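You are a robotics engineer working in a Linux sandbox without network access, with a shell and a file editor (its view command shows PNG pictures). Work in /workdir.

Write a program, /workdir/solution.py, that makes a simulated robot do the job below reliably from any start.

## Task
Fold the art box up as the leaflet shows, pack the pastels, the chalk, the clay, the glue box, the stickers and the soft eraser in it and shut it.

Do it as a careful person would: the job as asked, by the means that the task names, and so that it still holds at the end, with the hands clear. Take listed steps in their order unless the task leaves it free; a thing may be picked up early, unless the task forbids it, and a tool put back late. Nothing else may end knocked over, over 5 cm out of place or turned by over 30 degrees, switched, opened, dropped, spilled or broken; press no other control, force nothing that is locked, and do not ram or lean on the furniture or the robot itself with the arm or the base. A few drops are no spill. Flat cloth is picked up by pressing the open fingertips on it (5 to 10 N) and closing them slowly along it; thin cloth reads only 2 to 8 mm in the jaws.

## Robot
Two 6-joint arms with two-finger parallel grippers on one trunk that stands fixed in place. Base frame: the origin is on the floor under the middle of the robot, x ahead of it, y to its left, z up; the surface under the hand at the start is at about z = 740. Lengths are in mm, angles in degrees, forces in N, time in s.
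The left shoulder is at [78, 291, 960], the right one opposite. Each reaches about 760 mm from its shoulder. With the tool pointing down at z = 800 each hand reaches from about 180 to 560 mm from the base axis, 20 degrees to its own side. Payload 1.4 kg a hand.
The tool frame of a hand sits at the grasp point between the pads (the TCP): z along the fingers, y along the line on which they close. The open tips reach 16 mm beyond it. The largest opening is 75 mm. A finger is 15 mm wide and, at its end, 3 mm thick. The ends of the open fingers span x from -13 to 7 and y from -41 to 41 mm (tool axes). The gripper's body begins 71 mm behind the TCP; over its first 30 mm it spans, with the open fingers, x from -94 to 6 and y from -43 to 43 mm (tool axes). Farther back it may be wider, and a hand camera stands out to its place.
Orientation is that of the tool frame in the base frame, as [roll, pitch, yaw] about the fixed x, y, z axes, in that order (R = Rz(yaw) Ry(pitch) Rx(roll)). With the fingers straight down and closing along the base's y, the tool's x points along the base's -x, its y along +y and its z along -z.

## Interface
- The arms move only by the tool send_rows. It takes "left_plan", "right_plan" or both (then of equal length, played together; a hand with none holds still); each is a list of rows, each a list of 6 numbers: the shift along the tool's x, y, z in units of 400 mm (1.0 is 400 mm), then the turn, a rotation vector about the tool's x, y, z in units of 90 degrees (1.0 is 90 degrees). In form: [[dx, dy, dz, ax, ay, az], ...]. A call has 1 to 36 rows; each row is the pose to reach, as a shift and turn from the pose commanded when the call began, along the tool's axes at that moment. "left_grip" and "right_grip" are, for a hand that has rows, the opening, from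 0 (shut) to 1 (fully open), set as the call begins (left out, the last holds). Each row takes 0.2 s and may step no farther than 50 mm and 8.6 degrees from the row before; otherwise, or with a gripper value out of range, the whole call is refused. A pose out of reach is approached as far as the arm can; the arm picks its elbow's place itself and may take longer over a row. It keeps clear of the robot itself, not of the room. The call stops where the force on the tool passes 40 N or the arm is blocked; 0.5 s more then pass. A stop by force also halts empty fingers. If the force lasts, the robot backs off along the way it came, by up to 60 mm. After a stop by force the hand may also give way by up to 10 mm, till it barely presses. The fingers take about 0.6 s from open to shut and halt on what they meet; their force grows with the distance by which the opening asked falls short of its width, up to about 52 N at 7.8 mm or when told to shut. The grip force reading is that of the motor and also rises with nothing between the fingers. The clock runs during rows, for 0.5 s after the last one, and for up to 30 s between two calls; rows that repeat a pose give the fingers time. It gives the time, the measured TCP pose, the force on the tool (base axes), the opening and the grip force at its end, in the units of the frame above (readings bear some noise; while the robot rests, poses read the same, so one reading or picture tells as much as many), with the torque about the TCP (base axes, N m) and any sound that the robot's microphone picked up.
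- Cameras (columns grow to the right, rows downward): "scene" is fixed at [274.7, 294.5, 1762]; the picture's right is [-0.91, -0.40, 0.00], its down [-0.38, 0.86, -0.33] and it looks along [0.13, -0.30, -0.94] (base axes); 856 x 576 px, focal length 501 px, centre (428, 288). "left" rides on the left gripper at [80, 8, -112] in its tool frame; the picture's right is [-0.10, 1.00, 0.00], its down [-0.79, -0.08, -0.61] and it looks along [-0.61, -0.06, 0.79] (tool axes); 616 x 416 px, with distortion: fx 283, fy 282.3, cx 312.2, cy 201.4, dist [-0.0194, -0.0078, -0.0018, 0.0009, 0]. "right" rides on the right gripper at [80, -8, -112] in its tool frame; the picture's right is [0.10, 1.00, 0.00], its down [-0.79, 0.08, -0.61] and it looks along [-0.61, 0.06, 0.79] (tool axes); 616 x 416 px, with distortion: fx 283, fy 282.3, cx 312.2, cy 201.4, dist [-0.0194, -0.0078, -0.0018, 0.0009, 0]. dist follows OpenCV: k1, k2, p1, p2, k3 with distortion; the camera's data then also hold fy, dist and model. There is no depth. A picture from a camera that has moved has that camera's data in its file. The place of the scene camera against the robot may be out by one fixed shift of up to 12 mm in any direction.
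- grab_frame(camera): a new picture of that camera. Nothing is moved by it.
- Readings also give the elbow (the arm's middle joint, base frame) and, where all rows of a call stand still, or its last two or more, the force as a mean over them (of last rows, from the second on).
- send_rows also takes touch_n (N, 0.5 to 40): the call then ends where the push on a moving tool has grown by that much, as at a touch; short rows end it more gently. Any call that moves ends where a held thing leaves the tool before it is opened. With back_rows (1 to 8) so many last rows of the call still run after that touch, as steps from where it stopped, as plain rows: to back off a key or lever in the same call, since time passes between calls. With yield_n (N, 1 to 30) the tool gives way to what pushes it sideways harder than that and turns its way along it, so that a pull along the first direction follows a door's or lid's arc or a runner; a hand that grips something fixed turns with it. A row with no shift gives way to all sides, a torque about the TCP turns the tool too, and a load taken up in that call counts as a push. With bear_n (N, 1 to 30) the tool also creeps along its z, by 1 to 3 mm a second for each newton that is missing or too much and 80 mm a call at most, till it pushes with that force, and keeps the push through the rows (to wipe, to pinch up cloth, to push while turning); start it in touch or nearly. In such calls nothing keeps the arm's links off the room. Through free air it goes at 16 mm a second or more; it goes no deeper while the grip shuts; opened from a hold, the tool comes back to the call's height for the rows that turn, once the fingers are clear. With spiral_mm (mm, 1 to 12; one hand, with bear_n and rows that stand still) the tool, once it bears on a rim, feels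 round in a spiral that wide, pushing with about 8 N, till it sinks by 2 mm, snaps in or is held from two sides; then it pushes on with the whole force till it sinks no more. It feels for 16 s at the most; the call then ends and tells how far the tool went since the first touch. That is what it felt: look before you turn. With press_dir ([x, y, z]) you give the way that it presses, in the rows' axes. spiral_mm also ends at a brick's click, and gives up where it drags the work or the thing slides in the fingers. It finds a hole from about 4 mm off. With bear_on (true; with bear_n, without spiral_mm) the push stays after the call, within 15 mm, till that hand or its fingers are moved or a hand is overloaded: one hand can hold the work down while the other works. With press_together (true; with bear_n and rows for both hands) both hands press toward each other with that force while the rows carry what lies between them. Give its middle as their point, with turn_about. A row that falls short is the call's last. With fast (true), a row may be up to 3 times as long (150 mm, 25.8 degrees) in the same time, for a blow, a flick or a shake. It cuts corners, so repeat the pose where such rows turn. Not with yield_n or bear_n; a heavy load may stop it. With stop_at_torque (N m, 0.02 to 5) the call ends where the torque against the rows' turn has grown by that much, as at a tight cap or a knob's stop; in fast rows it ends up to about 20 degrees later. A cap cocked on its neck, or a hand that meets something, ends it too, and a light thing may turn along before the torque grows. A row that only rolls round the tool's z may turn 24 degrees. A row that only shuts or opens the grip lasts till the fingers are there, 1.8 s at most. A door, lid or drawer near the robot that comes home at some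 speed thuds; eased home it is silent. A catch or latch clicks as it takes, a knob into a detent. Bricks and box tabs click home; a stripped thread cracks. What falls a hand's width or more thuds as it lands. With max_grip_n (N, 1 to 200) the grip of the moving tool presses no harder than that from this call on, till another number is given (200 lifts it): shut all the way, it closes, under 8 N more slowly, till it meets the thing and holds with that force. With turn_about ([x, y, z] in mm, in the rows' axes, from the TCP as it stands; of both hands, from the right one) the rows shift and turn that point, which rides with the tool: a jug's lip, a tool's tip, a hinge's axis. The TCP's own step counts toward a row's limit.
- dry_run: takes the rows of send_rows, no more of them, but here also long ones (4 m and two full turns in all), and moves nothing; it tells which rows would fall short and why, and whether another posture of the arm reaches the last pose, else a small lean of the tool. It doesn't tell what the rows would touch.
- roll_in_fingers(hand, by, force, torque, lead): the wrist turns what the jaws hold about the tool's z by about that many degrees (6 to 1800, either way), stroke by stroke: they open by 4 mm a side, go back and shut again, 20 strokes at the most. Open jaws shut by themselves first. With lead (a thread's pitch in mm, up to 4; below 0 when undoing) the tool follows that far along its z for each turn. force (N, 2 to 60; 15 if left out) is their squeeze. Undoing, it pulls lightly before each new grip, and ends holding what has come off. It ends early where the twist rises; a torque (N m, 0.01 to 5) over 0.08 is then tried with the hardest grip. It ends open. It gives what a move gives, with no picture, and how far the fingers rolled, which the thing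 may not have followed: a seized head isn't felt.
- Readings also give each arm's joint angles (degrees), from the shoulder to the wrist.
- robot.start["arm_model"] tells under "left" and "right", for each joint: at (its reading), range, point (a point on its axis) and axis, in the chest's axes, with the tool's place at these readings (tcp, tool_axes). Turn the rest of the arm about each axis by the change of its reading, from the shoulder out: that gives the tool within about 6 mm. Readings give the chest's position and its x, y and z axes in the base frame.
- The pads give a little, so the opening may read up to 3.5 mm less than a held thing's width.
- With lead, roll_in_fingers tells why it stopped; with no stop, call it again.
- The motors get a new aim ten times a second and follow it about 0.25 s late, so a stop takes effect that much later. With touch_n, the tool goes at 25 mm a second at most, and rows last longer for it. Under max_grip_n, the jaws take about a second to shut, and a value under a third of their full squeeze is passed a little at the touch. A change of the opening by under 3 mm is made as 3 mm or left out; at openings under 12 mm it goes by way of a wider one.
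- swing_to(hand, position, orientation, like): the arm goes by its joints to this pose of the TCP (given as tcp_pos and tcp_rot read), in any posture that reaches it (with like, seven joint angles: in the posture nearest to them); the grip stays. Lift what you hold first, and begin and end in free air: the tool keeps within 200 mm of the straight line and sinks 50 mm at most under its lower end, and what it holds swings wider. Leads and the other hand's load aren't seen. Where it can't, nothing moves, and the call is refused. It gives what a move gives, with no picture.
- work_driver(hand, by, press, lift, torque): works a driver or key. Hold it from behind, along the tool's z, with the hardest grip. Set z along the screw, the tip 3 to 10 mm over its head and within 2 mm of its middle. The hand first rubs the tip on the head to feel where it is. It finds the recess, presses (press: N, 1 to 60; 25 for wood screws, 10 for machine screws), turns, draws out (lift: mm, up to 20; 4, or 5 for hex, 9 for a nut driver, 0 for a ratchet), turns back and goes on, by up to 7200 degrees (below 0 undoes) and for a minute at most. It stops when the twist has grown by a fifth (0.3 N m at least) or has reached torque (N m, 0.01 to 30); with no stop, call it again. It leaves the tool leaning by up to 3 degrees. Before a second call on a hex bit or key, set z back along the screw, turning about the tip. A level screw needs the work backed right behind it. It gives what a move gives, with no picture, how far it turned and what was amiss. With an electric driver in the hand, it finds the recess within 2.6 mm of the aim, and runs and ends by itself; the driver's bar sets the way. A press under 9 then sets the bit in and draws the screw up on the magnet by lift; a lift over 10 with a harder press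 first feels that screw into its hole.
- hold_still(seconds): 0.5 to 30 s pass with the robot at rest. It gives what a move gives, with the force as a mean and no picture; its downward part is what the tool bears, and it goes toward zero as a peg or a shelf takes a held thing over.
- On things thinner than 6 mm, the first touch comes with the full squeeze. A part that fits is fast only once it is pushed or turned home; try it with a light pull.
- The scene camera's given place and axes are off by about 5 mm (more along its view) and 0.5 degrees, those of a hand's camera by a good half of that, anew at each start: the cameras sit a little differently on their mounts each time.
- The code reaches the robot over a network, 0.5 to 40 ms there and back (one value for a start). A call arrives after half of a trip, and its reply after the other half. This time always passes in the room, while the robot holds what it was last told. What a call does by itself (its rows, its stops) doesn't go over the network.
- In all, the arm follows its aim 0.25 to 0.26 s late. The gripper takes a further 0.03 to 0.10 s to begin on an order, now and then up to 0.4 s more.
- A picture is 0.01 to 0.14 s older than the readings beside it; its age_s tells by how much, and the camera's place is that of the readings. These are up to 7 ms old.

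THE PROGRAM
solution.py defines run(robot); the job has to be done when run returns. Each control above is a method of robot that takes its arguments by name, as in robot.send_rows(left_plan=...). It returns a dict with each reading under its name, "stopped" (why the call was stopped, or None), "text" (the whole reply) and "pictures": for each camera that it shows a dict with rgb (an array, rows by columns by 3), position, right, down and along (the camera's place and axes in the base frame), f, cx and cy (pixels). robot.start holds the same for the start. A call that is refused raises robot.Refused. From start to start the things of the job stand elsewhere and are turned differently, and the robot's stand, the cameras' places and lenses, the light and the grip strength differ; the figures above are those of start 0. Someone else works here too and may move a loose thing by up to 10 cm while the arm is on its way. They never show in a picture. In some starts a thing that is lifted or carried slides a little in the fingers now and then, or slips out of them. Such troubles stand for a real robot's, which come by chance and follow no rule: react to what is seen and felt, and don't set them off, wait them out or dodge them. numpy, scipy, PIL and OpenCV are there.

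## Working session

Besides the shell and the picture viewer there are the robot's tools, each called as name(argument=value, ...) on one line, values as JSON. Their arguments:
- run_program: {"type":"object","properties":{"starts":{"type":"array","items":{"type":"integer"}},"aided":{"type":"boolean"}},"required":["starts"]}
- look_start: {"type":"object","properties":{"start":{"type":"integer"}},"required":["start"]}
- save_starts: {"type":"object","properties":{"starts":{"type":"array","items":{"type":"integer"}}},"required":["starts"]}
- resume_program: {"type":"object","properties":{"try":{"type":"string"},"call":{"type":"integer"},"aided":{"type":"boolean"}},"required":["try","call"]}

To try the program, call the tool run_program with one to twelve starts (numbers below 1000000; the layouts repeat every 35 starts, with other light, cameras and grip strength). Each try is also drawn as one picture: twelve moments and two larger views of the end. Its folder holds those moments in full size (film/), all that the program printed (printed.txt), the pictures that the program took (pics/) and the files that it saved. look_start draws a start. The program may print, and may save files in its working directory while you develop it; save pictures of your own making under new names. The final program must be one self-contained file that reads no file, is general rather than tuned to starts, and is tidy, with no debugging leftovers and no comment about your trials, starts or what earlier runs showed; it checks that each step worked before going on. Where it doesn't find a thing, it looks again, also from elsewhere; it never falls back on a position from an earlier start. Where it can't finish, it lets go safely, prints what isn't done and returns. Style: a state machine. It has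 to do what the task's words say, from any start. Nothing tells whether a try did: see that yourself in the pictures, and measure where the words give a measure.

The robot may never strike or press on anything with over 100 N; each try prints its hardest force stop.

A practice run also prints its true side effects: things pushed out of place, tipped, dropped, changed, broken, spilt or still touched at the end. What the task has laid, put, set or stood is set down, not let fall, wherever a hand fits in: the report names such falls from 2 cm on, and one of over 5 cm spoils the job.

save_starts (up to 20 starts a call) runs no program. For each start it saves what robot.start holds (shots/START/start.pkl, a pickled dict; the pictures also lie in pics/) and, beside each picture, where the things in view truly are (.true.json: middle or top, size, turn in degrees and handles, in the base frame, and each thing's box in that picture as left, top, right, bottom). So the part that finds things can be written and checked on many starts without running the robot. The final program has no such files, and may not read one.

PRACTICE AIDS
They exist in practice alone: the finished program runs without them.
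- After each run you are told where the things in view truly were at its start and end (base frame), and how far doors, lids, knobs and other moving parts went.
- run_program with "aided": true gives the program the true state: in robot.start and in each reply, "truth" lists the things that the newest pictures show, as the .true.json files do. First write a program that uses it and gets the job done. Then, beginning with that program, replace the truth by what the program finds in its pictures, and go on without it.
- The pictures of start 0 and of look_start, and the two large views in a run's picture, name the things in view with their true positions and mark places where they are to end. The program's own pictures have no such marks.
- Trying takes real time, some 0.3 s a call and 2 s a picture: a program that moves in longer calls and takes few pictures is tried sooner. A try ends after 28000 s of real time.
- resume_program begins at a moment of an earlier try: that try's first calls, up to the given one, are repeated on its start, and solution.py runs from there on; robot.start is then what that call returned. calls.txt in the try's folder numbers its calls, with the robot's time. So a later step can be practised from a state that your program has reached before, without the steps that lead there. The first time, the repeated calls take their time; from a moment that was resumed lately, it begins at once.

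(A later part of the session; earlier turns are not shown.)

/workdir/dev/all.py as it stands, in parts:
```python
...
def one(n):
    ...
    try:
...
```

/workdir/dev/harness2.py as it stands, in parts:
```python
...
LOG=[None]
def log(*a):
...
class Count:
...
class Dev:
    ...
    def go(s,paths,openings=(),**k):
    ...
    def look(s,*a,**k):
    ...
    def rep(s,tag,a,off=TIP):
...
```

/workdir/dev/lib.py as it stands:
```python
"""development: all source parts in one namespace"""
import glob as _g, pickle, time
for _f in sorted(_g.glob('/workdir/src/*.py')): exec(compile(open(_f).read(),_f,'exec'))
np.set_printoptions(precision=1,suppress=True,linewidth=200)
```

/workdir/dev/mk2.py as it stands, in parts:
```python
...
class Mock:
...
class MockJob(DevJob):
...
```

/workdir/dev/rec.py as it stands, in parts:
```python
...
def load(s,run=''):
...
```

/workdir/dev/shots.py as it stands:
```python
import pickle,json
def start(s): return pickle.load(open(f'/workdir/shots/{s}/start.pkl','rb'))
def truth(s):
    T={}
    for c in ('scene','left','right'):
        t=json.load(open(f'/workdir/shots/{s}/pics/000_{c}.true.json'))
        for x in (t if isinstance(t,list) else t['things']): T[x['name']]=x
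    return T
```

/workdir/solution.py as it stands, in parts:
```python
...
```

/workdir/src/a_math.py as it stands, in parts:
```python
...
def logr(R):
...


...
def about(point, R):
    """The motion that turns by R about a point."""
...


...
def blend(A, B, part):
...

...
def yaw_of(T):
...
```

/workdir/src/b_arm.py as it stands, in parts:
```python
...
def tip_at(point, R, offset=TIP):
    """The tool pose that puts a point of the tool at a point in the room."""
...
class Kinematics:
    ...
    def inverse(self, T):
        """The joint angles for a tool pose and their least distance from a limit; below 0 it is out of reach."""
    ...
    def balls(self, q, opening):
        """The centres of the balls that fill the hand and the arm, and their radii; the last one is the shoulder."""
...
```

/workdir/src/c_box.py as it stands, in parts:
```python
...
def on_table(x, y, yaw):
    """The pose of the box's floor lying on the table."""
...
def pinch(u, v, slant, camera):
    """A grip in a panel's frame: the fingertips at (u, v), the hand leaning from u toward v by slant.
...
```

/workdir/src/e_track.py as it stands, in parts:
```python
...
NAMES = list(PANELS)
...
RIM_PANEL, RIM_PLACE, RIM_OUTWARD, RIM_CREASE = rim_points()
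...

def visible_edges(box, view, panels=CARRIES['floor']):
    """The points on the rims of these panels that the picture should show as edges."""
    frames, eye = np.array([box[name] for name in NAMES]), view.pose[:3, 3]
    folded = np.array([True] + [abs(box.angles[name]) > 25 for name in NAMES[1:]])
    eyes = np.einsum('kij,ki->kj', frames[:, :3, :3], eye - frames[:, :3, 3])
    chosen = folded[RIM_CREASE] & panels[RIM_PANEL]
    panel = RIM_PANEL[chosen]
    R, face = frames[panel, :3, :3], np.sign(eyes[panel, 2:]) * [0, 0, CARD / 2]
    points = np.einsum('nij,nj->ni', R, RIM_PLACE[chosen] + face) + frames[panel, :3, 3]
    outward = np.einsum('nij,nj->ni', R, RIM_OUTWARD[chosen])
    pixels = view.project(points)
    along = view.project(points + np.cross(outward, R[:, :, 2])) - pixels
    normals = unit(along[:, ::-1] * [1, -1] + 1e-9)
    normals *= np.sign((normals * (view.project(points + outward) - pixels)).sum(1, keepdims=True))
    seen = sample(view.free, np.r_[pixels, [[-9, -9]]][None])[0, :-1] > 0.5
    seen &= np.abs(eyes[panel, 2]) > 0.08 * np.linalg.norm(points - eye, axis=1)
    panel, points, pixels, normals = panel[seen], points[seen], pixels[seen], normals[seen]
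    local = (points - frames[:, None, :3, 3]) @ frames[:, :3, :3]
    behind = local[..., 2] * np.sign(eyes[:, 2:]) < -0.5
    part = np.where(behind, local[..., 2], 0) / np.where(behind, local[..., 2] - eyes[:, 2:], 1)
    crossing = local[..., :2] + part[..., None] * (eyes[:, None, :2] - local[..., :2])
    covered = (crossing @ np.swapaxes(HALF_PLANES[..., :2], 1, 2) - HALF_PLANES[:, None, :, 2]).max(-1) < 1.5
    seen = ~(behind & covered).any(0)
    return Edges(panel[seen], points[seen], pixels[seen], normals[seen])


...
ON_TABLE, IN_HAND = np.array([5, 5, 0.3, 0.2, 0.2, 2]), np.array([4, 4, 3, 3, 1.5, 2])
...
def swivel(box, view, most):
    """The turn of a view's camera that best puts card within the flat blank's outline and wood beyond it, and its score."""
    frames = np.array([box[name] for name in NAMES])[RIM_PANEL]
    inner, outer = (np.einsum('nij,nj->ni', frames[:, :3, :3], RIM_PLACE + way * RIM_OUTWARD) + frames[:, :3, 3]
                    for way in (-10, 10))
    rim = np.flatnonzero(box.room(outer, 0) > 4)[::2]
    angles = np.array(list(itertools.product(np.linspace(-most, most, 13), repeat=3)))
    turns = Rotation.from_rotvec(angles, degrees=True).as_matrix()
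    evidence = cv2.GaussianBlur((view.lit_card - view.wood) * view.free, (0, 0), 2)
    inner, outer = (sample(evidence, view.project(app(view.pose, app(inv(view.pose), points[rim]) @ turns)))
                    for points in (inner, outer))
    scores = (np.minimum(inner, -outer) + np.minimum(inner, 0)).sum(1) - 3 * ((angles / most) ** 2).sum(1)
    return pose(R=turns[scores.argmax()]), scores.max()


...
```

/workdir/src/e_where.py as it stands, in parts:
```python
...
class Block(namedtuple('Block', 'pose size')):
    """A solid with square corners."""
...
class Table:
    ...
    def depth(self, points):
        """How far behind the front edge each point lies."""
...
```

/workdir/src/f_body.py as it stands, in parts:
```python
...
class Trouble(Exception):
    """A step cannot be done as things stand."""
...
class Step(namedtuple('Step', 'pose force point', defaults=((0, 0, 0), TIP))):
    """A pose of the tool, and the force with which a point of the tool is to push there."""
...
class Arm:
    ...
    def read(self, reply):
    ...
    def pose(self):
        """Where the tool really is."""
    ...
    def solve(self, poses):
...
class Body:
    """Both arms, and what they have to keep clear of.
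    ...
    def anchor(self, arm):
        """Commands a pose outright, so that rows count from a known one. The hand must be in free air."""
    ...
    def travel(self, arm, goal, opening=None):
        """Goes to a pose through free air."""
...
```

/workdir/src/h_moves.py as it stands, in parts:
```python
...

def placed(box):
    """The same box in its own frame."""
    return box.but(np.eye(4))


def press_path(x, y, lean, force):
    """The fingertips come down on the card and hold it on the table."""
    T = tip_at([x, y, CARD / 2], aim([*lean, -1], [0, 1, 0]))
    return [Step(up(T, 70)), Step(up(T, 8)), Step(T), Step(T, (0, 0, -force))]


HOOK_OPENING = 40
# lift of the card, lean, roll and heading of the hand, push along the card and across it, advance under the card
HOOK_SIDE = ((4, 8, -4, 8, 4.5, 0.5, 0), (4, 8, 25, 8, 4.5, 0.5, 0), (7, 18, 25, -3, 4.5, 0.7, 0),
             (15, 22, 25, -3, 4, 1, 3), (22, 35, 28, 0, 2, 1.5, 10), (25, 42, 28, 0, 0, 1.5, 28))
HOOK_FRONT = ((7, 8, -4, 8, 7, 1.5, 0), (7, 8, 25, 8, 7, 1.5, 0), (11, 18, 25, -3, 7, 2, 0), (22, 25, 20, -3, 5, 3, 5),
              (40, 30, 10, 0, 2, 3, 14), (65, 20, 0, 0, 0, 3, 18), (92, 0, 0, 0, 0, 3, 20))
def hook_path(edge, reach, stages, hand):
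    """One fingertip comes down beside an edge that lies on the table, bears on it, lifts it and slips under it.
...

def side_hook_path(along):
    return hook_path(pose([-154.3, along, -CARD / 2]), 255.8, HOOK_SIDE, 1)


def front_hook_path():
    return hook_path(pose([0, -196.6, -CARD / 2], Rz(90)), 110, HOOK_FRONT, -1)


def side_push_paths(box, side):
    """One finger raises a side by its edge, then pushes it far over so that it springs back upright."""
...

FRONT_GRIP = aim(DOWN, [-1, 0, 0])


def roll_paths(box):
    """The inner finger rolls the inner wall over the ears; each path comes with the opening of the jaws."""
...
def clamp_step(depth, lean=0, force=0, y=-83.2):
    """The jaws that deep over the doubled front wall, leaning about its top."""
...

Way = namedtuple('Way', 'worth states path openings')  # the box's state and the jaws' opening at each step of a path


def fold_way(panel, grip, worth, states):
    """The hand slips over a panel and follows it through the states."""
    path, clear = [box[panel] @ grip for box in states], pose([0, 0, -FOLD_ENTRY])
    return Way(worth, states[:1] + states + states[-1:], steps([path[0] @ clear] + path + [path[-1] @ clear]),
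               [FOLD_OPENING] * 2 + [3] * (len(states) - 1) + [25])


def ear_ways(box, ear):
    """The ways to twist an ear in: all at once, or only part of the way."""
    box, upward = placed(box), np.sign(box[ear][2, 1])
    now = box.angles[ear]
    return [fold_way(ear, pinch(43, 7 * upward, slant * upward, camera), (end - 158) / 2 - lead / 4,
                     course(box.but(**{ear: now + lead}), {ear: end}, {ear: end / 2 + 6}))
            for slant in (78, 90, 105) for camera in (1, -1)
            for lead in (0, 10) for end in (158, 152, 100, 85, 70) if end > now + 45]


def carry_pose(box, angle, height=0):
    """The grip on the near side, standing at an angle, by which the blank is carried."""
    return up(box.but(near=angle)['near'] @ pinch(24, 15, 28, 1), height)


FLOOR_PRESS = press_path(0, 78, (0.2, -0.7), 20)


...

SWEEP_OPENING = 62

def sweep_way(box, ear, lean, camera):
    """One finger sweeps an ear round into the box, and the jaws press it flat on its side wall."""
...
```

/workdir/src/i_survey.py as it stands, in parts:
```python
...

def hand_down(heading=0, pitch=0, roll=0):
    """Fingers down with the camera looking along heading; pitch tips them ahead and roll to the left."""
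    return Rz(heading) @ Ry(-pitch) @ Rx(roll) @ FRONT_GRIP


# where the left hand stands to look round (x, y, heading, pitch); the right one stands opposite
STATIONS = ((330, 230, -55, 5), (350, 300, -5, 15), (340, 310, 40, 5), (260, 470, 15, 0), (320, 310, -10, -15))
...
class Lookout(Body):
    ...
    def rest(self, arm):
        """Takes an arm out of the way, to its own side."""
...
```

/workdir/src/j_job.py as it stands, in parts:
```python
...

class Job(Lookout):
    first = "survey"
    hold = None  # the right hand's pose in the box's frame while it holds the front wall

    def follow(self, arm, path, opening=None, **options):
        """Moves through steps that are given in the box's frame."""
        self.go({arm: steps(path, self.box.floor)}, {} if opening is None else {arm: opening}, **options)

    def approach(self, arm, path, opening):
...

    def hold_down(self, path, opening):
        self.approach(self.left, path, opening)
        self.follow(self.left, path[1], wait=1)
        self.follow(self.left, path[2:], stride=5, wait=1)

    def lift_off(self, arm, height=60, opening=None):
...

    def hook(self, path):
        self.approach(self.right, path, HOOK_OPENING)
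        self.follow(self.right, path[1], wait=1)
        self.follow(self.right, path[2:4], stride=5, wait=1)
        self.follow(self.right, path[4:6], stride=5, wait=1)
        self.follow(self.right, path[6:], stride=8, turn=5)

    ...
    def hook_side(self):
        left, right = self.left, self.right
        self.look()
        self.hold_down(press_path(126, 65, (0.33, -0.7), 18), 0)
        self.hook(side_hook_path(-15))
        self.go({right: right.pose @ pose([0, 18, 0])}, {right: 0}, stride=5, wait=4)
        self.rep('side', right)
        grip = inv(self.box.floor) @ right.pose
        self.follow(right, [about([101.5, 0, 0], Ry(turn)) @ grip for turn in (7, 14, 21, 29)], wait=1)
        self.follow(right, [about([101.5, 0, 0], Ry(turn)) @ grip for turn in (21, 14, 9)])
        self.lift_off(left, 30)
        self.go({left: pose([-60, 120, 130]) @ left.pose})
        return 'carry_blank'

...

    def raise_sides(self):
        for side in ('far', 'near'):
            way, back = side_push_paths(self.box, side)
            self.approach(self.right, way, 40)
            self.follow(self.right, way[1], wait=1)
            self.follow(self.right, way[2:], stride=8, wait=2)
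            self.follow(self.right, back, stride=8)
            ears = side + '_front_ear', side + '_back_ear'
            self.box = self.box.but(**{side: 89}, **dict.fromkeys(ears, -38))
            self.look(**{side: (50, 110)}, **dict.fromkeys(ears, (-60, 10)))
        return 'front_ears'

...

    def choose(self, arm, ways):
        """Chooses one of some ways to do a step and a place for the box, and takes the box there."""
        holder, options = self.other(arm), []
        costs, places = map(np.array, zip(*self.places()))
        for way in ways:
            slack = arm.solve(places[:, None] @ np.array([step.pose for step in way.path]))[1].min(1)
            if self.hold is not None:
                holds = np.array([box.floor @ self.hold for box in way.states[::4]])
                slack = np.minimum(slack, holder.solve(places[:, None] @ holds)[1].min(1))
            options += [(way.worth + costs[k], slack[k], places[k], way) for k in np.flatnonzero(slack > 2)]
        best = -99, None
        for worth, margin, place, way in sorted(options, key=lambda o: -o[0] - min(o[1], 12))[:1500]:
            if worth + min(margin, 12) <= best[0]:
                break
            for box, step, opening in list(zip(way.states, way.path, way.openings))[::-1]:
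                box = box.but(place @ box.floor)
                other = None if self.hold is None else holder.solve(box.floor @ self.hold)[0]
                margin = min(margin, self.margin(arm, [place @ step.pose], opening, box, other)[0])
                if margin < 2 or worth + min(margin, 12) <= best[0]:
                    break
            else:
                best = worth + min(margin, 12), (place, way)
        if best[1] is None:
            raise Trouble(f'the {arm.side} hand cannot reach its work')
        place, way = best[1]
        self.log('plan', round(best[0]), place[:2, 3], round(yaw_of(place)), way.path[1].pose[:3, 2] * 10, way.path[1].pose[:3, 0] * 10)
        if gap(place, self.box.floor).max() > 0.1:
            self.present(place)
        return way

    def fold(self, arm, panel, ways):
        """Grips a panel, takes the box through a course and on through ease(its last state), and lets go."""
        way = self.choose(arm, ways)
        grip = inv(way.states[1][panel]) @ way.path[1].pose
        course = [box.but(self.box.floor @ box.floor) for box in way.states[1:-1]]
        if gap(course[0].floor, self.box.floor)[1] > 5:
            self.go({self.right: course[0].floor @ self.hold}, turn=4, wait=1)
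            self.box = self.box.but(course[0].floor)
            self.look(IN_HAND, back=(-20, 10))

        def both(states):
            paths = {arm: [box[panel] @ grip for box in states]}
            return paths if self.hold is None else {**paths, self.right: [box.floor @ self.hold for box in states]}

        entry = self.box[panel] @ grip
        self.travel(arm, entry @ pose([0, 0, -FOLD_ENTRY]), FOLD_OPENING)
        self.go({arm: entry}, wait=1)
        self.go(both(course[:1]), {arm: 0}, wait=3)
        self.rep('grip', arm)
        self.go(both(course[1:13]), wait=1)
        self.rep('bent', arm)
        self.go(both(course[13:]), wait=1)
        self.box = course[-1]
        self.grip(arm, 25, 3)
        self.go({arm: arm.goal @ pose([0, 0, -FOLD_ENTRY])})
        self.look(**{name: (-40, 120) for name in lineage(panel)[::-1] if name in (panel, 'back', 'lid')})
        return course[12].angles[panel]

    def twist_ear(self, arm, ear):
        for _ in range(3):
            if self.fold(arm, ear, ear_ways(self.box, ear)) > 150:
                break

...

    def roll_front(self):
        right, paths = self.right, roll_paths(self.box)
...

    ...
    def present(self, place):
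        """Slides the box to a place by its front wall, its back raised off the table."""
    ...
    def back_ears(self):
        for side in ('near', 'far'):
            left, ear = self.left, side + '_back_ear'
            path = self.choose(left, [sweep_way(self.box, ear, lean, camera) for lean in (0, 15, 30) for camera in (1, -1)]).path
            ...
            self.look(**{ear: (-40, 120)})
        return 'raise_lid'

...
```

```bash
cd /workdir && python3 - <<'E'
s=open('src/h_moves.py').read()
a=s.index("def press_path"); b=s.index("HOOK_OPENING = 40")
s=s[:a]+'''Way = namedtuple('Way', 'worth states path openings')  # the box's state and the jaws' opening at each step of a path


def hand_down(heading=0, pitch=0, roll=0, spin=0):
    """Fingers down with the camera looking along heading; pitch tips them ahead and roll to the left."""
    return Rz(heading) @ Ry(-pitch) @ Rx(roll) @ Rz(spin) @ FRONT_GRIP


def press_path(x, y, R, force):
    """The fingertips come down on the card and hold it on the table."""
    T = tip_at([x, y, CARD / 2], R)
    return [Step(up(T, 70)), Step(up(T, 8)), Step(T), Step(T, (0, 0, -force))]


def raised_about_far(angle):
    """The blank, turned up about the far side's crease."""
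    return Box(about([101.5, 0, 0], Ry(angle)), {'far': angle})


def far_press_ways():
    """The ways to hold the far side down while the rest of the blank is turned up."""
    states = [raised_about_far(angle) for angle in (0, 0, 25, 54)]
    return [Way(-pitch / 6 - abs(spin) / 30 - (y - 65) / 10, states, press_path(126, y, hand_down(heading, pitch, 0, spin), 18), [0] * 4)
            for y in (65, 75, 110, 130) for pitch in (30, 38, 46, 54) for heading in (-85, -65, -45, -25) for spin in (-80, -50, -25, 0, 25, 50, 80)]


'''+s[b:]
s=s.replace("Way = namedtuple('Way', 'worth states path openings')  # the box's state and the jaws' opening at each step of a path\n\n\ndef fold_way","def fold_way")
s=s.replace("FRONT_GRIP = aim(DOWN, [-1, 0, 0])\n\n\n","")
s=s.replace("def placed(box):","FRONT_GRIP = aim(DOWN, [-1, 0, 0])\n\n\ndef placed(box):")
s=s.replace("FLOOR_PRESS = press_path(0, 78, (0.2, -0.7), 20)","FLOOR_PRESS = press_path(0, 78, aim([0.2, -0.7, -1], [0, 1, 0]), 20)")
open('src/h_moves.py','w').write(s)
s=open('src/i_survey.py').read()
a=s.index("def hand_down"); b=s.index("# where the left hand")
s=s[:a]+s[b:]
open('src/i_survey.py','w').write(s)
s=open('src/j_job.py').read()
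s=s.replace('''        self.hold_down(press_path(126, 65, (0.33, -0.7), 18), 0)
        self.hook(side_hook_path(-15))
''','''        path = self.choose(left, far_press_ways()).path
        self.hold_down(path, 0)
        self.hook(side_hook_path(app(path[-1].pose, TIP)[1] - 80))
''')
open('src/j_job.py','w').write(s)
E
cd dev; sed -i "s/self.log('plan', round(best\[0\]), place\[:2, 3\], round(yaw_of(place)), .*/self.log('plan', round(best[0]), *[(place[:2, 3].round(), round(yaw_of(place)))] * int(gap(place, self.box.floor).max() > 0.1))/" ../src/j_job.py; time python3 all.py take_tray 2>&1 | cut -c1-300
```

```text
0 (2s) [plan_work] work 7.0 [460. -76.] -30 [] [hook_side] FAIL the left hand cannot reach its work
1 (2s) [plan_work] work 11.8 [415. -92.] -20 [] [hook_side] FAIL the left hand cannot reach its work
2 (2s) [plan_work] work 9.5 [ 400. -140.] -15 [] [hook_side] plan 7 [front_ears] plan 12 plan -35 plan 12
3 (2s) [plan_work] work 11.1 [340. -60.] 0 [] [hook_side] plan 7 [carry_blank] CLOSE right -26 [-138.2   77.4   20.6] CLOSE right -30 [-131.4  -38.5   60.3] [front_ears] plan 12 FAIL the right hand cannot reach its work
4 (2s) [plan_work] FAIL there is no room to fold the box
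5 (3s) [plan_work] work 8.8 [355.   4.] -25 [] [hook_side] plan 7 [carry_blank] CLOSE right -12 [-124.6   81.7   20.6] CLOSE right -32 [-131.4  -38.5   60.3] [front_ears] plan 6 FAIL the right hand cannot reach its work
6 (3s) [plan_work] work 11.8 [370. -76.] -30 [] [hook_side] plan 1 CLOSE right -14 [-87.8 -21.4 105.7] CLOSE right -4 [-101.2  -21.5   93.7] [carry_blank] CLOSE right -24 [-131.4  -38.5   60.3] [front_ears] plan 11 plan -27 FAIL the right hand cannot reach its work
7 (2s) [plan_work] work 1.6 [ 430. -204.] -25 ['clay'] [hook_side] FAIL the left hand cannot reach its work
8 (3s) [plan_work] work 10.9 [340.   4.] 0 [] [hook_side] plan 7 [carry_blank] CLOSE right -26 [-208.    -4.5   20.6] CLOSE right -30 [-131.4  -38.5   60.3] [front_ears] plan 12 plan -37 CLOSE right -4 [-128.6 -117.1   32.9] plan -17 FAIL the right hand cannot reach its work
9 (2s) [plan_work] work 9.5 [460. -92.] -30 [] [hook_side] FAIL the left hand cannot reach its work
10 (2s) [plan_work] work 10.3 [ 370. -156.] -20 [] [hook_side] plan 7 CLOSE right -26 [-87.8 -21.4 105.7] FAIL a pose is out of reach of the right arm
11 (2s) [plan_work] work 9.7 [ 460. -108.] -30 [] [hook_side] FAIL the left hand cannot reach its work
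12 (2s) [plan_work] work 8.4 [385. -92.] -10 [] [hook_side] plan 7 [front_ears] plan 12 plan -32 plan 12
13 (3s) [plan_work] work 2.5 [460. -92.] -35 ['clay'] [hook_side] plan 3 [front_ears] plan 8 plan -22 plan 12
14 (2s) [plan_work] work 10.0 [400. -44.] -15 [] [hook_side] plan 7 [front_ears] plan 12 plan -28 plan 12
15 (2s) [plan_work] work 3.7 [400. -76.] -15 ['clay'] [hook_side] plan 7 [front_ears] plan 12 plan -32 plan 12
16 (2s) [plan_work] work 4.8 [ 430. -124.] -30 ['soft eraser'] [hook_side] plan 7 [front_ears] plan 12 plan -24 plan 12 [raise_front] CLOSE right -5 [ -10.  -186.1   11.9] CLOSE right -7 [ -10.  -186.1    1.9] CLOSE right -3 [ -10.  -178.1    1.9]
17 (3s) [plan_work] work 11.1 [355. -44.] 0 [] [hook_side] plan 7 [carry_blank] CLOSE right -11 [-143.5   45.2   20.6] CLOSE right -22 [-131.4  -38.5   60.3] [front_ears] plan 12 plan -35 plan 10
18 (3s) [plan_work] work 9.8 [400.  20.] -20 [] [hook_side] plan 7 [front_ears] plan 7 plan -22 plan 12
19 (2s) [plan_work] work 9.4 [ 460. -124.] -30 [] [hook_side] FAIL the left hand cannot reach its work
20 (2s) [plan_work] work 11.9 [ 415. -140.] -25 [] [hook_side] FAIL the left hand cannot reach its work
21 (3s) [plan_work] work 9.0 [430. -60.] -30 [] [hook_side] plan -2 [front_ears] plan 8 plan -21 plan 12
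22 (3s) [plan_work] work 5.4 [355. -92.] -5 ['clay'] [hook_side] plan 7 [carry_blank] CLOSE right -14 [-116.7   44.4   20.6] CLOSE right -23 [-131.4  -38.5   60.3] [front_ears] plan 12 plan -36 plan 3
23 (3s) [plan_work] work 5.6 [ 400. -108.] -10 ['soft eraser'] [hook_side] plan -9 [front_ears] plan 12 plan -37 plan 12
24 (2s) [plan_work] FAIL there is no room to fold the box
25 (3s) [plan_work] work 5.5 [ 400. -108.] -10 ['stickers'] [hook_side] plan -4 [front_ears] plan 12 plan -37 plan 12
26 (3s) [plan_work] work 11.6 [370. -76.] -5 [] [hook_side] plan 6 [carry_blank] CLOSE right -10 [-131.4  -38.5   60.3] [front_ears] plan 12 plan -34 plan 12
27 (2s) [plan_work] work 11.9 [ 415. -140.] -20 [] [hook_side] FAIL the left hand cannot reach its work
28 (3s) [plan_work] work 2.4 [ 460. -108.] -30 ['soft eraser'] [hook_side] plan 5 [front_ears] plan 12 plan -24 plan 12
29 (2s) [plan_work] work 1.9 [460. -76.] -35 ['clay'] [hook_side] plan 7 [front_ears] plan 6 plan -20 plan 12
30 (3s) [plan_work] work 9.7 [430. -28.] -25 [] [hook_side] plan -5 [front_ears] plan 9 plan -24 plan 12
31 (2s) [plan_work] work 9.0 [460. -76.] -35 [] [hook_side] FAIL the left hand cannot reach its work
32 (2s) [plan_work] work 3.7 [400. -28.] -15 ['stickers'] [hook_side] plan 7 [front_ears] plan 12 plan -26 plan 12 [raise_front] CLOSE right -7 [ -10.  -186.1   11.9] CLOSE right -7 [ -10.  -186.1    1.9] CLOSE right -4 [ -10.  -178.1    1.9] CLOSE right -4 [ -7.3 -63.5  88.5]
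33 (1s) [plan_work] FAIL there is no room to fold the box
34 (2s) [plan_work] FAIL there is no room to fold the box
real	0m42.017s
user	1m20.982s
sys	0m0.545s
```

```bash
cd /workdir && grep -h "SNAP" runs/03[0-8]*/log.txt runs/02*/log.txt 2>/dev/null | grep -i "far=" | head -8 | cut -c1-250; grep -h "side: " runs/0*/log.txt | head -4; ls runs | head -50 | tr '\n' ' '
```

```text
SNAP 1 hooked B [ 472. -115.] 1.0 tilt 23 near=5 far=23 back=6 fw=3
SNAP 2 grip B [ 472. -115.] 1.0 tilt 20 near=28 far=20 back=5 fw=3
SNAP 3 creased B [ 497. -115.] 1.0 tilt 46 near=32 far=45 back=15 fw=8
SNAP 7 pulled B [410.8 -73.4] -10.5 tilt 0 far=110 near=58
SNAP 8 upright B [410.1 -73.6] -10.6 tilt 0 far=90 near=58
SNAP 9 over B [410.  -73.7] -10.7 tilt 0 far=135 fbe=-2 ffe=-2 near=58
SNAP 10 over B [409.6 -73.5] -11.0 tilt 0 far=146 fbe=-26 ffe=-26 near=58
SNAP 11 over B [409.6 -73.5] -11.0 tilt 0 far=156 ffe=-57 fbe=-57 near=58
003_start25 004_start25 005_start25 006_start25 007_start25 008_start25 009_start25 010_start25 011_start25 012_start25 013_start25 014_start25 015_start25 016_start25 017_start25 018_start25 019_start25 020_start25 021_start25 022_start25 023_start25 024_start25 025_start25 026_start25 027_start25 028_start25 029_start25 030_start25 031_start25 032_start25 033_start25 034_start25 035_start25 036_start25 037_start25 038_start14 038_start25 038_start8 039_start0 039_start1 039_start14 039_start2 039_start25 039_start8 040_start2 041_start1 041_start2 042_start2 043_start2 
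```

```bash
cd /workdir && python3 - <<'E'
s=open('src/h_moves.py').read()
s=s.replace("Way = namedtuple('Way', 'worth states path openings')  # the box's state and the jaws' opening at each step of a path",
"# One way to do something: at each step of its path the box's state, the jaws' opening and the other hand's pose.\nWay = namedtuple('Way', 'worth states path openings partner', defaults=[None])")
a=s.index("def raised_about_far"); b=s.index("HOOK_OPENING = 40")
s=s[:a]+s[b:]
s=s.replace('''def side_hook_path(along):
    return hook_path(pose([-154.3, along, -CARD / 2]), 255.8, HOOK_SIDE, 1)


def front_hook_path():
    return hook_path(pose([0, -196.6, -CARD / 2], Rz(90)), 110, HOOK_FRONT, -1)
''','''def side_hook_path(along, hand):
    return hook_path(pose([-154.3, along, -CARD / 2]), 255.8, HOOK_SIDE, hand)


def front_hook_path(along):
    return hook_path(pose([along, -196.6, -CARD / 2], Rz(90)), 110, HOOK_FRONT, -1)


def about_far(angle):
    """The motion that turns the blank up about the far side's crease."""
    return about([101.5, 0, 0], Ry(angle))


def far_press_ways(hand):
    """The ways to hold the far side down while the other hand (1 the right, -1 the left) turns the blank up."""
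    states, ways = [Box(about_far(angle), {'far': angle}) for angle in (0, 0, 25, 47)], []
    for y in (65, 75, 110, 130):
        hook = [step.pose for step in side_hook_path(hand * (y - 80), hand)]
        hook = [hook[0], hook[7], hook[-1], about_far(29) @ hook[-1] @ pose([0, 18 * hand, 0])]
        for pitch, heading, spin in itertools.product((30, 38, 46, 54), (-85, -65, -45, -25), range(-75, 76, 25)):
            path = press_path(126, hand * y, hand_down(hand * heading, pitch, 0, spin), 18)
            ways.append(Way(-pitch / 6 - abs(spin) / 30 - (y - 65) / 10, states, path, [0] * 4, hook))
    return ways


def carry_path(grip, start, end):
    """The hand, with this grip on the near side, drags the blank between two places and folds that side."""
    stages = [(0, 75, 45), (0.25, 79, 41), (0.5, 83, 37), (0.75, 87, 33), (1, 90, 30), (1, 90, -2)]
    stages += [(1, angle, -3) for angle in (100, 110, 120)] + [(1, angle, -1) for angle in (105, 90, 75, 64)]
    path = [up(Box(blend(start, end, part), {'near': angle})['near'] @ grip, height) for part, angle, height in stages]
    return path + [path[-1] @ pose([0, 0, -50])]
''')
a=s.index("def ear_ways"); b=s.index("SWEEP_OPENING = 62")
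s=s[:a]+"FLOOR_PRESS = press_path(0, 78, aim([0.2, -0.7, -1], [0, 1, 0]), 20)\n"+s[b:]
s+='''

def sweep_ways(box, ear):
    return [sweep_way(box, ear, lean, camera) for lean in (0, 15, 30) for camera in (1, -1)]


FRONT_HOOKS = (0, 30, 60)


def tray_paths():
    """What the right hand has to reach to make the tray: for each step, the paths of which it needs one."""
    flat = Box(np.eye(4))
    tray = flat.but(near=89, far=89, front=44, far_front_ear=-38, near_front_ear=-38)
    choices = [[sum(side_push_paths(flat.but(far=20), 'far'), [])], [sum(side_push_paths(flat.but(near=62), 'near'), [])],
               [sum([path for path, _ in roll_paths(tray)], []) + [clamp_step(29, -13), clamp_step(36)]]]
    choices += [[way.path for way in sweep_ways(tray, ear)] for ear in ('far_front_ear', 'near_front_ear')]
    return [[np.array([step.pose for step in path]) for path in paths] for paths in choices]
'''
open('src/h_moves.py','w').write(s)

s=open('src/j_job.py').read()
a=s.index("    def hook(self, path):"); b=s.index("    def raise_sides(self):")
s=s[:a]+'''    def hook(self, arm, path):
        self.approach(arm, path, HOOK_OPENING)
        self.follow(arm, path[1], wait=1)
        self.follow(arm, path[2:4], stride=5, wait=1)
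        self.follow(arm, path[4:6], stride=5, wait=1)
        self.follow(arm, path[6:], stride=8, turn=5)

    def work_places(self, along):
        """The places for making the tray, with the front wall hooked there: (worth, place, things in the way)."""
        flat, table = placed(self.box), self.table
        choices = tray_paths() + [[np.array([step.pose for step in front_hook_path(along)])]]
        places = np.array([on_table(*p) for p in itertools.product(range(340, 491, 15), range(-236, 101, 16), range(-50, 11, 5))])
        slack = self.left.solve(places @ FLOOR_PRESS[0].pose)[1] + 2
        for paths in choices:
            places, slack = places[slack > 2], slack[slack > 2]
            slack = np.minimum(slack, np.max([self.right.solve(places[:, None] @ path)[1].min(1) for path in paths], 0))
        hand = self.right.kin.hand(HOOK_OPENING)
        swept = np.vstack([np.c_[app(T, hand[:, :3]), hand[:, 3]] for paths in choices for T in paths[0]])
        low, rim = swept[swept[:, 2] - swept[:, 3] < 30], rim_of(flat)[::3]
        for place, worth in zip(places[slack > 2], np.minimum(slack[slack > 2], 7)):
            dragged = np.vstack([app(blend(self.box.floor, place, part), rim) for part in (0.25, 0.5, 0.75, 1)])
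            room = min(table.room(dragged[-len(rim):], -10).min(),
                       table.depth(app(place, [(-10, -87, 0), (-10, 87, 0), (along - 20, -215, 0)])).min())
            overhang = max(-table.depth(app(place, [(-101, -87, 0), (-101, 87, 0)])).min(), 0)
            rooms = {name: min(self.blocks[name].room(dragged, 0).min(), self.blocks[name].room(app(place, low[:, :3]), low[:, 3]).min() + 8)
                     for name in THINGS}
            crowded = [name for name in rooms if rooms[name] < 14]
            if room > 12:
                room = min([room, 30] + [rooms[name] for name in rooms if name not in crowded])
                worth += room / 6 - overhang / 10 - along / 30 - gap(place, self.box.floor) @ [0.005, 0.02] - 6 * len(crowded)
                yield worth, place, crowded, along, choices

    def plan_work(self):
        """Chooses which hand takes the blank up, and where the tray is to be made."""
        hooks = [(self.best_way(self.other(arm), far_press_ways(arm.kin.sign)), arm) for arm in (self.left, self.right)]
        hooks = sorted([(*found, arm) for found, arm in hooks if found], key=lambda hook: -hook[0])
        places = sorted((option for along in FRONT_HOOKS for option in self.work_places(along)), key=lambda option: -option[0])
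        loose = [*PANELS, *THINGS]
        for worth, place, crowded, along, choices in places:
            holding = self.left.solve(place @ FLOOR_PRESS[-1].pose)[0]
            if all(any(self.margin(self.right, place @ path, HOOK_OPENING, other=holding, skip=loose).min() > 3 for path in paths)
                   for paths in choices):
                for score, _, way, arm in hooks:
                    grip = pinch(24, 80 * arm.kin.sign - app(way.path[-1].pose, TIP)[1], 28 * arm.kin.sign, arm.kin.sign)
                    carry = carry_path(grip, self.box.floor, place)
                    if self.margin(arm, carry, 20, skip=loose).min() > 3:
                        self.plan = Plan(arm, way.path, grip, place, along)
                        self.log('work', round(worth, 1), place[:2, 3], round(yaw_of(place)), crowded, along, arm.side, [round(h[0]) for h in hooks])
                        return 'hook_side'
        raise Trouble(f'there is no room to fold the box {len(hooks)} {len(places)}')

    def hook_side(self):
        arm, holder = self.plan.carrier, self.other(self.plan.carrier)
        self.look()
        self.hold_down(holder, self.plan.press, 0)
        self.hook(arm, side_hook_path(-app(self.plan.grip, TIP)[1], arm.kin.sign))
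        self.go({arm: arm.pose @ pose([0, 18 * arm.kin.sign, 0])}, {arm: 0}, stride=5, wait=4)
        self.rep('side', arm)
        grip = inv(self.box.floor) @ arm.pose
        self.follow(arm, [about_far(turn) @ grip for turn in (7, 14, 21, 29)], wait=1)
        self.follow(arm, [about_far(turn) @ grip for turn in (21, 14, 9)])
        self.lift_off(holder, 30)
        self.box = self.box.but(self.box.floor @ about_far(30), far=22, near=25)
        self.rest(holder)
        self.box = self.box.but(self.box.floor @ about_far(-30))
        return 'carry_blank'

    def carry_blank(self):
        arm, path = self.plan.carrier, carry_path(self.plan.grip, self.box.floor, self.plan.place)
        self.go({arm: path[0]})
        self.go({arm: path[1:6]}, turn=5, wait=1)
        self.go({arm: path[6:9]}, wait=1)
        self.go({arm: path[9:-1]}, wait=1)
        self.grip(arm, 30, 4)
        self.box = self.box.but(self.plan.place, near=62, far=20)
        self.go({arm: path[-1]})
        self.travel(self.left, self.box.floor @ up(FLOOR_PRESS[0].pose, 70), 60)
        self.travel(self.right, self.box.floor @ tip_at([60, -120, 120], aim([0, 0.3, -1], [0, -1, 0])))
        self.look(2.5 * ON_TABLE, near=(30, 90), far=(0, 50))
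        self.hold_down(self.left, FLOOR_PRESS, 60)
        return 'raise_sides'

'''+s[b:]
s=s.replace('''    def hold_down(self, path, opening):
        self.approach(self.left, path, opening)
        self.follow(self.left, path[1], wait=1)
        self.follow(self.left, path[2:], stride=5, wait=1)''','''    def hold_down(self, arm, path, opening):
        self.approach(arm, path, opening)
        self.follow(arm, path[1], wait=1)
        self.follow(arm, path[2:], stride=5, wait=1)''')
a=s.index("    def choose(self"); b=s.index("    def fold(self")
s=s[:a]+'''    def best_way(self, arm, ways):
        """The best of some ways to do a step: (worth, place for the box, way), or None."""
        partner, options, best = self.other(arm), [], None
        costs, places = map(np.array, zip(*self.places()))
        for way in ways:
            if self.hold is not None:
                way = way._replace(partner=[box.floor @ self.hold for box in way.states])
            slack = arm.solve(places[:, None] @ np.array([step.pose for step in way.path]))[1].min(1)
            if way.partner:
                slack = np.minimum(slack, partner.solve(places[:, None] @ np.array(way.partner))[1].min(1))
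            options += [(way.worth + costs[k], min(slack[k], 12), places[k], way) for k in np.flatnonzero(slack > 2)]
        for worth, margin, place, way in sorted(options, key=lambda option: -option[0] - option[1])[:1500]:
            least = max(2, best[0] - worth) if best else 2
            if best and margin <= least:
                break
            postures = partner.solve(place @ np.array(way.partner))[0] if way.partner else [None] * len(way.path)
            for box, step, opening, other in list(zip(way.states, way.path, way.openings, postures))[::-1]:
                margin = min(margin, self.margin(arm, [place @ step.pose], opening, box.but(place @ box.floor), other)[0])
                if other is not None:
                    margin = min(margin, self.room(partner, other, 20, None, arm.solve(place @ step.pose)[0], True, PANELS))
                if margin <= least:
                    break
            else:
                best = worth + margin, place, way
        return best

    def choose(self, arm, ways):
        """Chooses one of some ways to do a step and a place for the box, and takes the box there."""
        best = self.best_way(arm, ways)
        if best is None:
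            raise Trouble(f'the {arm.name} hand cannot reach its work')
        worth, place, way = best
        self.log('plan', round(worth), *[(place[:2, 3].round(), round(yaw_of(place)))] * int(gap(place, self.box.floor).max() > 0.1))
        if gap(place, self.box.floor).max() > 0.1:
            self.present(place)
        return way

'''+s[b:]
a=s.index("    def twist_ear"); b=s.index("    def roll_front")
s=s[:a]+'''    def sweep_ear(self, arm, ear):
        path = self.choose(arm, sweep_ways(self.box, ear)).path
        self.approach(arm, path, SWEEP_OPENING)
        self.follow(arm, path[1], wait=1)
        self.follow(arm, path[2:-2], stride=12)
        self.follow(arm, path[-2], 0, stride=8, wait=2)
        self.rep('pinched', arm)
        self.follow(arm, path[-1], 40, stride=10)
        self.box = self.box.but(**{ear: 92})
        self.look(**{ear: (-40, 120)})

    def front_ears(self):
        for side in ('far', 'near'):
            self.sweep_ear(self.right, side + '_front_ear')
        return 'raise_front'

    def raise_front(self):
        path = front_hook_path(self.plan.along)
        self.hook(self.right, path)
        self.follow(self.right, [pose(shift) @ path[-1].pose for shift in ([0, -25, 0], [0, -50, 40])], stride=10)
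        self.box = self.box.but(front=44)
        self.look(front=(0, 80))
        return 'roll_front'

'''+s[b:]
a=s.index("            left, ear = self.left, side + '_back_ear'"); b=s.index("        return 'raise_lid'")
s=s[:a]+"            self.sweep_ear(self.left, side + '_back_ear')\n"+s[b:]
s=s.replace("class Job(Lookout):","Plan = namedtuple('Plan', 'carrier press grip place along')\n\n\nclass Job(Lookout):")
open('src/j_job.py','w').write(s)
s=open('src/e_track.py').read()
s=s.replace('''def visible_edges(''','''def rim_of(box, beyond=0):
    """The rim points of all panels, moved outward by beyond."""
    frames = np.array([box[name] for name in NAMES])[RIM_PANEL]
    return np.einsum('nij,nj->ni', frames[:, :3, :3], RIM_PLACE + beyond * RIM_OUTWARD) + frames[:, :3, 3]


def visible_edges(''')
s=s.replace('''    frames = np.array([box[name] for name in NAMES])[RIM_PANEL]
    inner, outer = (np.einsum('nij,nj->ni', frames[:, :3, :3], RIM_PLACE + way * RIM_OUTWARD) + frames[:, :3, 3]
                    for way in (-10, 10))
''','''    inner, outer = rim_of(box, -10), rim_of(box, 10)
''')
open('src/e_track.py','w').write(s)
E
cd dev; time python3 all.py take_tray 2>&1 | cut -c1-260
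```

```text
0 (8s) [plan_work] work 1.9 [415. -44.] -20 ['chalk'] 0 left [1] [front_ears] plan 13 FAIL the right hand cannot reach its work
1 (7s) [plan_work] work 11.8 [415. -76.] -20 [] 0 left [7] [front_ears] plan 13 FAIL the right hand cannot reach its work
2 (8s) [plan_work] work 9.4 [ 400. -140.] -10 [] 0 left [6, 6] [front_ears] plan 13 FAIL the right hand cannot reach its work
3 (11s) [plan_work] work 2.0 [415. -60.] -20 ['chalk'] 0 right [7] [front_ears] plan 13 FAIL the right hand cannot reach its work
4 (15s) [plan_work] FAIL there is no room to fold the box 0 813
5 (8s) [plan_work] work 5.2 [415. -44.] -20 ['soft eraser'] 0 right [7, 6] [front_ears] plan 13 FAIL the right hand cannot reach its work
6 (9s) [plan_work] work 9.5 [415. -76.] -20 [] 0 left [3, -6] [front_ears] plan 13 FAIL the right hand cannot reach its work
7 (19s) [plan_work] FAIL there is no room to fold the box 0 1285
8 (11s) [plan_work] work 5.2 [400. -60.] -10 [] 0 right [7] [front_ears] plan 13 FAIL the left hand cannot reach its work
9 (10s) [plan_work] work 3.1 [415. -60.] -20 ['clay'] 30 left [7] [front_ears] plan 13 FAIL the right hand cannot reach its work
10 (39s) [plan_work] FAIL there is no room to fold the box 0 3382
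11 (20s) [plan_work] FAIL there is no room to fold the box 0 1473
12 (9s) [plan_work] work 7.8 [400. -92.] -10 [] 0 right [7] [front_ears] plan 13 FAIL the right hand cannot reach its work
13 (7s) [plan_work] work 8.0 [ 400. -108.] -10 [] 0 right [5, -4] [front_ears] plan 13 FAIL the right hand cannot reach its work
14 (7s) [plan_work] work 9.0 [415. -44.] -20 [] 0 right [7, 6] [front_ears] plan 13 FAIL the right hand cannot reach its work
15 (9s) [plan_work] work 2.6 [415. -76.] -20 ['clay'] 0 right [7, 6] [front_ears] plan 13 FAIL the right hand cannot reach its work
16 (7s) [plan_work] work 4.9 [ 400. -124.] -10 ['soft eraser'] 0 right [7] [front_ears] plan 13 FAIL the right hand cannot reach its work
17 (11s) [plan_work] work 4.8 [415. -28.] -20 ['chalk'] 0 right [7] [front_ears] plan 9 FAIL the right hand cannot reach its work
18 (10s) [plan_work] work 8.0 [415. -12.] -20 [] 0 left [7, 7] [front_ears] plan 13 FAIL the right hand cannot reach its work
19 (11s) [plan_work] work 3.5 [ 400. -124.] -10 ['clay'] 0 left [1] [front_ears] plan 13 FAIL the right hand cannot reach its work
20 (7s) [plan_work] work 11.5 [ 400. -140.] -10 [] 0 left [7] [front_ears] plan 13 FAIL the right hand cannot reach its work
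21 (7s) [plan_work] work 9.0 [430. -60.] -30 [] 0 right [0] [front_ears] plan 13 plan 5
22 (10s) [plan_work] work 3.8 [415. -92.] -20 ['clay'] 0 right [1] [front_ears] plan 13 FAIL the right hand cannot reach its work
23 (8s) [plan_work] work 5.6 [ 400. -140.] -10 ['soft eraser'] 0 right [-5] [front_ears] plan 13 FAIL the right hand cannot reach its work
24 (9s) [plan_work] FAIL there is no room to fold the box 0 210
25 (8s) [plan_work] work 5.5 [ 400. -124.] -10 ['stickers'] 0 left [2, 0] [front_ears] plan 13 FAIL the right hand cannot reach its work
26 (8s) [plan_work] work 10.5 [400. -92.] -10 [] 0 left [6, 6] [front_ears] plan 13 FAIL the right hand cannot reach its work
27 (8s) [plan_work] work 11.6 [ 400. -140.] -10 [] 0 left [7] [front_ears] plan 13 FAIL the right hand cannot reach its work
28 (6s) [plan_work] work 3.4 [ 460. -124.] -30 ['soft eraser'] 0 right [2] [carry_blank] FAIL a pose is out of reach of the left arm
29 (7s) [plan_work] work 7.7 [400. -92.] -10 [] 0 right [7] [front_ears] plan 13 FAIL the right hand cannot reach its work
30 (8s) [plan_work] work 9.7 [430. -28.] -25 [] 0 right [4, -2] [front_ears] plan 13 plan 12
31 (10s) [plan_work] work 2.5 [415. -44.] -20 ['pastels'] 30 left [4] [front_ears] plan 13 FAIL the right hand cannot reach its work
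32 (8s) [plan_work] work 3.7 [445.  36.] -35 ['clay'] 0 right [7] [front_ears] plan 13 plan 12
33 (7s) [plan_work] work 1.2 [ 400. -108.] -10 [] 30 right [5] [front_ears] plan 13 FAIL the right hand cannot reach its work
34 (7s) [plan_work] work -4.6 [430. -44.] -25 ['glue box'] 60 right [4] [front_ears] plan 9 plan 12
real	3m3.492s
user	5m52.355s
sys	0m1.520s
```

```bash
cd /workdir/dev && cat > q1.py <<'E'
from mk2 import *
import harness2,io
harness2.LOG[0]=io.StringIO()
n=int(sys.argv[1]); j=MockJob.__new__(MockJob); j.__dict__.update(pickle.load(open(f'/tmp/fake/{n}.pkl','rb'))); j.robot=Count(Mock(),0); state='plan_work'
try:
    while state: state=getattr(j,state)()
except Trouble as e: print(state,e)
B=j.box.floor; print(B[:2,3],yaw_of(B))
for w in sweep_ways(j.box,'near_front_ear'):
    P=np.array([B@s.pose for s in w.path])
    print(w.worth,'slack',j.right.solve(P)[1].round().astype(int),'\n   nobox',j.margin(j.right,P,62,skip=PANELS).round().astype(int),'\n   box',np.array([j.margin(j.right,[p],o,b.but(B))[0] for p,o,b in zip(P,w.openings,w.states)]).round().astype(int))
E
python3 q1.py 1
```

```text
front_ears the right hand cannot reach its work
[415. -76.] -20.0
0.0 slack [44 45 44 42 42 44 46 50 53 53 52 49 37] 
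   nobox [ 4  4 10 16 26 39 40 40 40 31 18 -8 18] 
   box [ 4  4 10 16 26 39 40 40 40 31 18  1 18]
0.0 slack [-40 -40 -37 -33 -30 -26 -24 -24 -25 -26 -28 -29 -29] 
   nobox [-40 -40 -37 -33 -30 -26 -24 -24 -25 -26 -28 -29 -29] 
   box [-40 -40 -37 -33 -30 -26 -24 -24 -25 -26 -28 -29 -29]
0.5 slack [37 31 30 29 29 31 33 37 40 43 45 51 55] 
   nobox [-1 -1  6 12 22 31 33 37 40 40 38 19 40] 
   box [-1 -1  6 12 22 31 33 37 40 40 38 25 40]
-0.5 slack [-36 -36 -32 -28 -24 -20 -18 -18 -19 -21 -24 -24 -24] 
   nobox [-36 -36 -32 -28 -24 -20 -18 -18 -19 -21 -24 -24 -24] 
   box [-36 -36 -32 -28 -24 -20 -18 -18 -19 -21 -24 -24 -24]
1.0 slack [23 17 16 16 17 19 21 24 27 30 32 36 41] 
   nobox [-4 -4  3  8 17 19 21 24 27 30 32 36 40] 
   box [-4 -4  3  8 17 19 21 24 27 30 32 36 40]
-1.0 slack [-33 -33 -28 -23 -18 -15 -13 -13 -15 -18 -21 -21 -21] 
   nobox [-33 -33 -28 -23 -18 -15 -13 -13 -15 -18 -21 -21 -21] 
   box [-33 -33 -28 -23 -18 -15 -13 -13 -15 -18 -21 -21 -21]
```

```bash
cd /workdir && cat > solution.py <<'E'
import sys; sys.path.insert(0,'/workdir/dev')
from lib import *
def parts(b,arm,q,opening):
    c,r=arm.kin.balls(q,opening); hand=slice(FINGER_BALLS,len(r)-12)
    own=(np.linalg.norm(c[hand,None]-c[None,-3:],axis=-1)-r[hand,None]-r[-3:])
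    tr=Block(pose(TRUNK.mean(0)),TRUNK[1]-TRUNK[0]).room(c[:-1],r[:-1])
    p=b.other(arm); o,orr=p.kin.balls(p.q,p.opening)
    ot=np.linalg.norm(c[:-1,None]-o,axis=-1)-r[:-1,None]-orr
    return own.min(),tr.min(),ot.min(),np.unravel_index(own.argmin(),own.shape),tr.argmin(),np.unravel_index(ot.argmin(),ot.shape)
def run(robot):
    b=Body(robot); rng=np.random.default_rng(0); out=[]
    for a in (b.left,b.right): b.anchor(a)
    b.travel(b.left,on_table(400,-60,-15)@up(FLOOR_PRESS[0].pose,0),60)
    b.travel(b.right,pose([340,-260,900],FRONT_GRIP),60)
    arm=b.right; count=[0,0,0]
    while min(count)<120:
        T=tip_at([rng.uniform(180,480),rng.uniform(-330,60),rng.uniform(760,860)],hand_down(rng.uniform(-60,130),rng.uniform(-20,45),rng.uniform(-20,40)))
        q,s=arm.plain.inverse(T)
        if s<4: continue
        p=parts(b,arm,q,60); k=int(np.argmin(p[:3]))
        if not -35<p[k]<20 or sorted(p[:3])[1]<20 or count[k]>=120: continue
        count[k]+=1
        D=inv(arm.command)@T
        r=robot.dry_run(right_plan=[np.r_[D[:3,3]/400,logr(D[:3,:3])/(np.pi/2)].tolist()])
        out.append((k,p,q,r['text']))
    pickle.dump(out,open('dry.pkl','wb'))
    for o in out[:6]: print(o[0],o[1][:3],o[3][:400])
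E
python3 -c "import ast;ast.parse(open('solution.py').read())"
```

```text
(no output)
```

run_program(starts=[25], aided=true)

```text
start 25: the program ran to its end; ended at 44 s after 364 calls; force stops 0; side effects: none; picture: runs/044_start25/film.png
truly, at the start (base frame, mm): art box middle [461.0, -111.0, 741.0], turned 0.0 degrees; pastels middle [312.0, 308.0, 748.0], turned 93.0 degrees; art box inside top [461.0, -110.0, 743.0], turned 0.0 degrees; chalk middle [594.0, 296.0, 750.0], turned -97.0 degrees; clay middle [423.0, 337.0, 749.0], turned -167.0 degrees; glue box middle [413.0, -396.0, 750.0], turned 1.0 degrees; stickers middle [310.0, -307.0, 750.0], turned -9.0 degrees; soft eraser middle [554.0, -418.0, 748.0], turned -25.0 degrees; art box left front ear middle [332.0, -223.0, 741.0], turned to -0.0 degrees (shut 90.0, open 0.0); art box left side middle [333.0, -110.0, 741.0], turned to 0.0 degrees (shut 90.0, open 0.0); art box front wall middle [460.0, -225.0, 741.0], turned to -0.0 degrees (shut 90.0, open 0.0); art box wall top middle [460.0, -255.0, 741.0], turned to -0.0 degrees (shut 90.0, open 0.0); art box inner wall middle [460.0, -284.0, 741.0], turned to -0.0 degrees (shut 90.0, open 0.0); art box left back ear middle [334.0, 2.0, 741.0], turned to 0.0 degrees (shut 90.0, open 0.0); art box back wall middle [462.0, 2.0, 741.0], turned to -0.0 degrees (shut 90.0, open 0.0); art box right front ear middle [588.0, -225.0, 741.0], turned to -0.0 degrees (shut 90.0, open 0.0)
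truly, at the end (base frame, mm): art box middle [461.0, -111.0, 741.0], turned 0.0 degrees; pastels middle [312.0, 308.0, 748.0], turned 93.0 degrees; art box inside top [461.0, -110.0, 743.0], turned 0.0 degrees; chalk middle [594.0, 296.0, 750.0], turned -97.0 degrees; clay middle [423.0, 337.0, 749.0], turned -167.0 degrees; glue box middle [413.0, -396.0, 750.0], turned 1.0 degrees; stickers middle [310.0, -307.0, 750.0], turned -9.0 degrees; soft eraser middle [554.0, -418.0, 748.0], turned -25.0 degrees; art box back wall middle [462.0, 2.0, 741.0], turned to -0.0 degrees (shut 90.0, open 0.0); art box left back ear middle [334.0, 2.0, 741.0], turned to 0.0 degrees (shut 90.0, open 0.0); art box lid middle [463.0, 110.0, 741.0], turned to 0.0 degrees (shut 90.0, open 0.0); art box left lid wing middle [345.0, 114.0, 741.0], turned to 0.0 degrees (shut 90.0, open 0.0); art box left front ear middle [332.0, -223.0, 741.0], turned to -0.0 degrees (shut 90.0, open 0.0); art box left side middle [333.0, -110.0, 741.0], turned to 0.0 degrees (shut 90.0, open 0.0); art box right back ear middle [590.0, 0.0, 741.0], turned to 0.0 degrees (shut 90.0, open 0.0); art box wall top middle [460.0, -255.0, 741.0], turned to -0.0 degrees (shut 90.0, open 0.0)
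truly, parts that move: art box left front ear turns from 90 (shut) to 0 (open) degrees: -0 at the start, -0 to -0 on the way, -0 at the end; art box left side turns from 90 (shut) to 0 (open) degrees: 0 at the start, 0 to 0 on the way, 0 at the end; art box front wall turns from 90 (shut) to 0 (open) degrees: -0 at the start, -0 to -0 on the way, -0 at the end; art box wall top turns from 90 (shut) to 0 (open) degrees: -0 at the start, -0 to -0 on the way, -0 at the end; art box inner wall turns from 90 (shut) to 0 (open) degrees: -0 at the start, -0 to -0 on the way, -0 at the end; art box left back ear turns from 90 (shut) to 0 (open) degrees: 0 at the start, 0 to 0 on the way, 0 at the end; art box back wall turns from 90 (shut) to 0 (open) degrees: -0 at the start, -0 to -0 on the way, -0 at the end; art box right front ear turns from 90 (shut) to 0 (open) degrees: -0 at the start, -0 to -0 on the way, -0 at the end
2 (np.float64(191.05474371385446), np.float64(70.57636618742686), np.float64(14.707257144164025)) every row is in reach
1 (np.float64(79.56063582628587), np.float64(-28.303439203015955), np.float64(162.27695789588503)) right hand would fall short: row 1 (row 1: the arm would meet the robot's body; short by 32.0 mm and 8.0 degrees; no clear posture reaches the last pose from here; it does with the tool turned by [-6.0, 29.0, -2.0] degrees about the base axes)
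2 (np.float64(213.5404347019853), np.float64(63.287428501320804), np.float64(-23.519415957325656)) right hand would fall short: row 1 (row 1: the arm would meet the other arm; short by 51.0 mm and 3.0 degrees; no clear posture reaches the last pose from here; it does with the tool turned by [11.0, -9.0, 3.0] degrees about the base axes)
1 (np.float64(198.07955317558833), np.float64(-23.90062065431607), np.float64(45.86978918698247)) every row is in reach
2 (np.float64(214.7760293476382), np.float64(66.73797401290983), np.float64(-25.519292926545887)) every row is in reach
1 (np.float64(190.25818199188652), np.float64(11.147613997676256), np.float64(45.98894414924173)) every row is in reach
```

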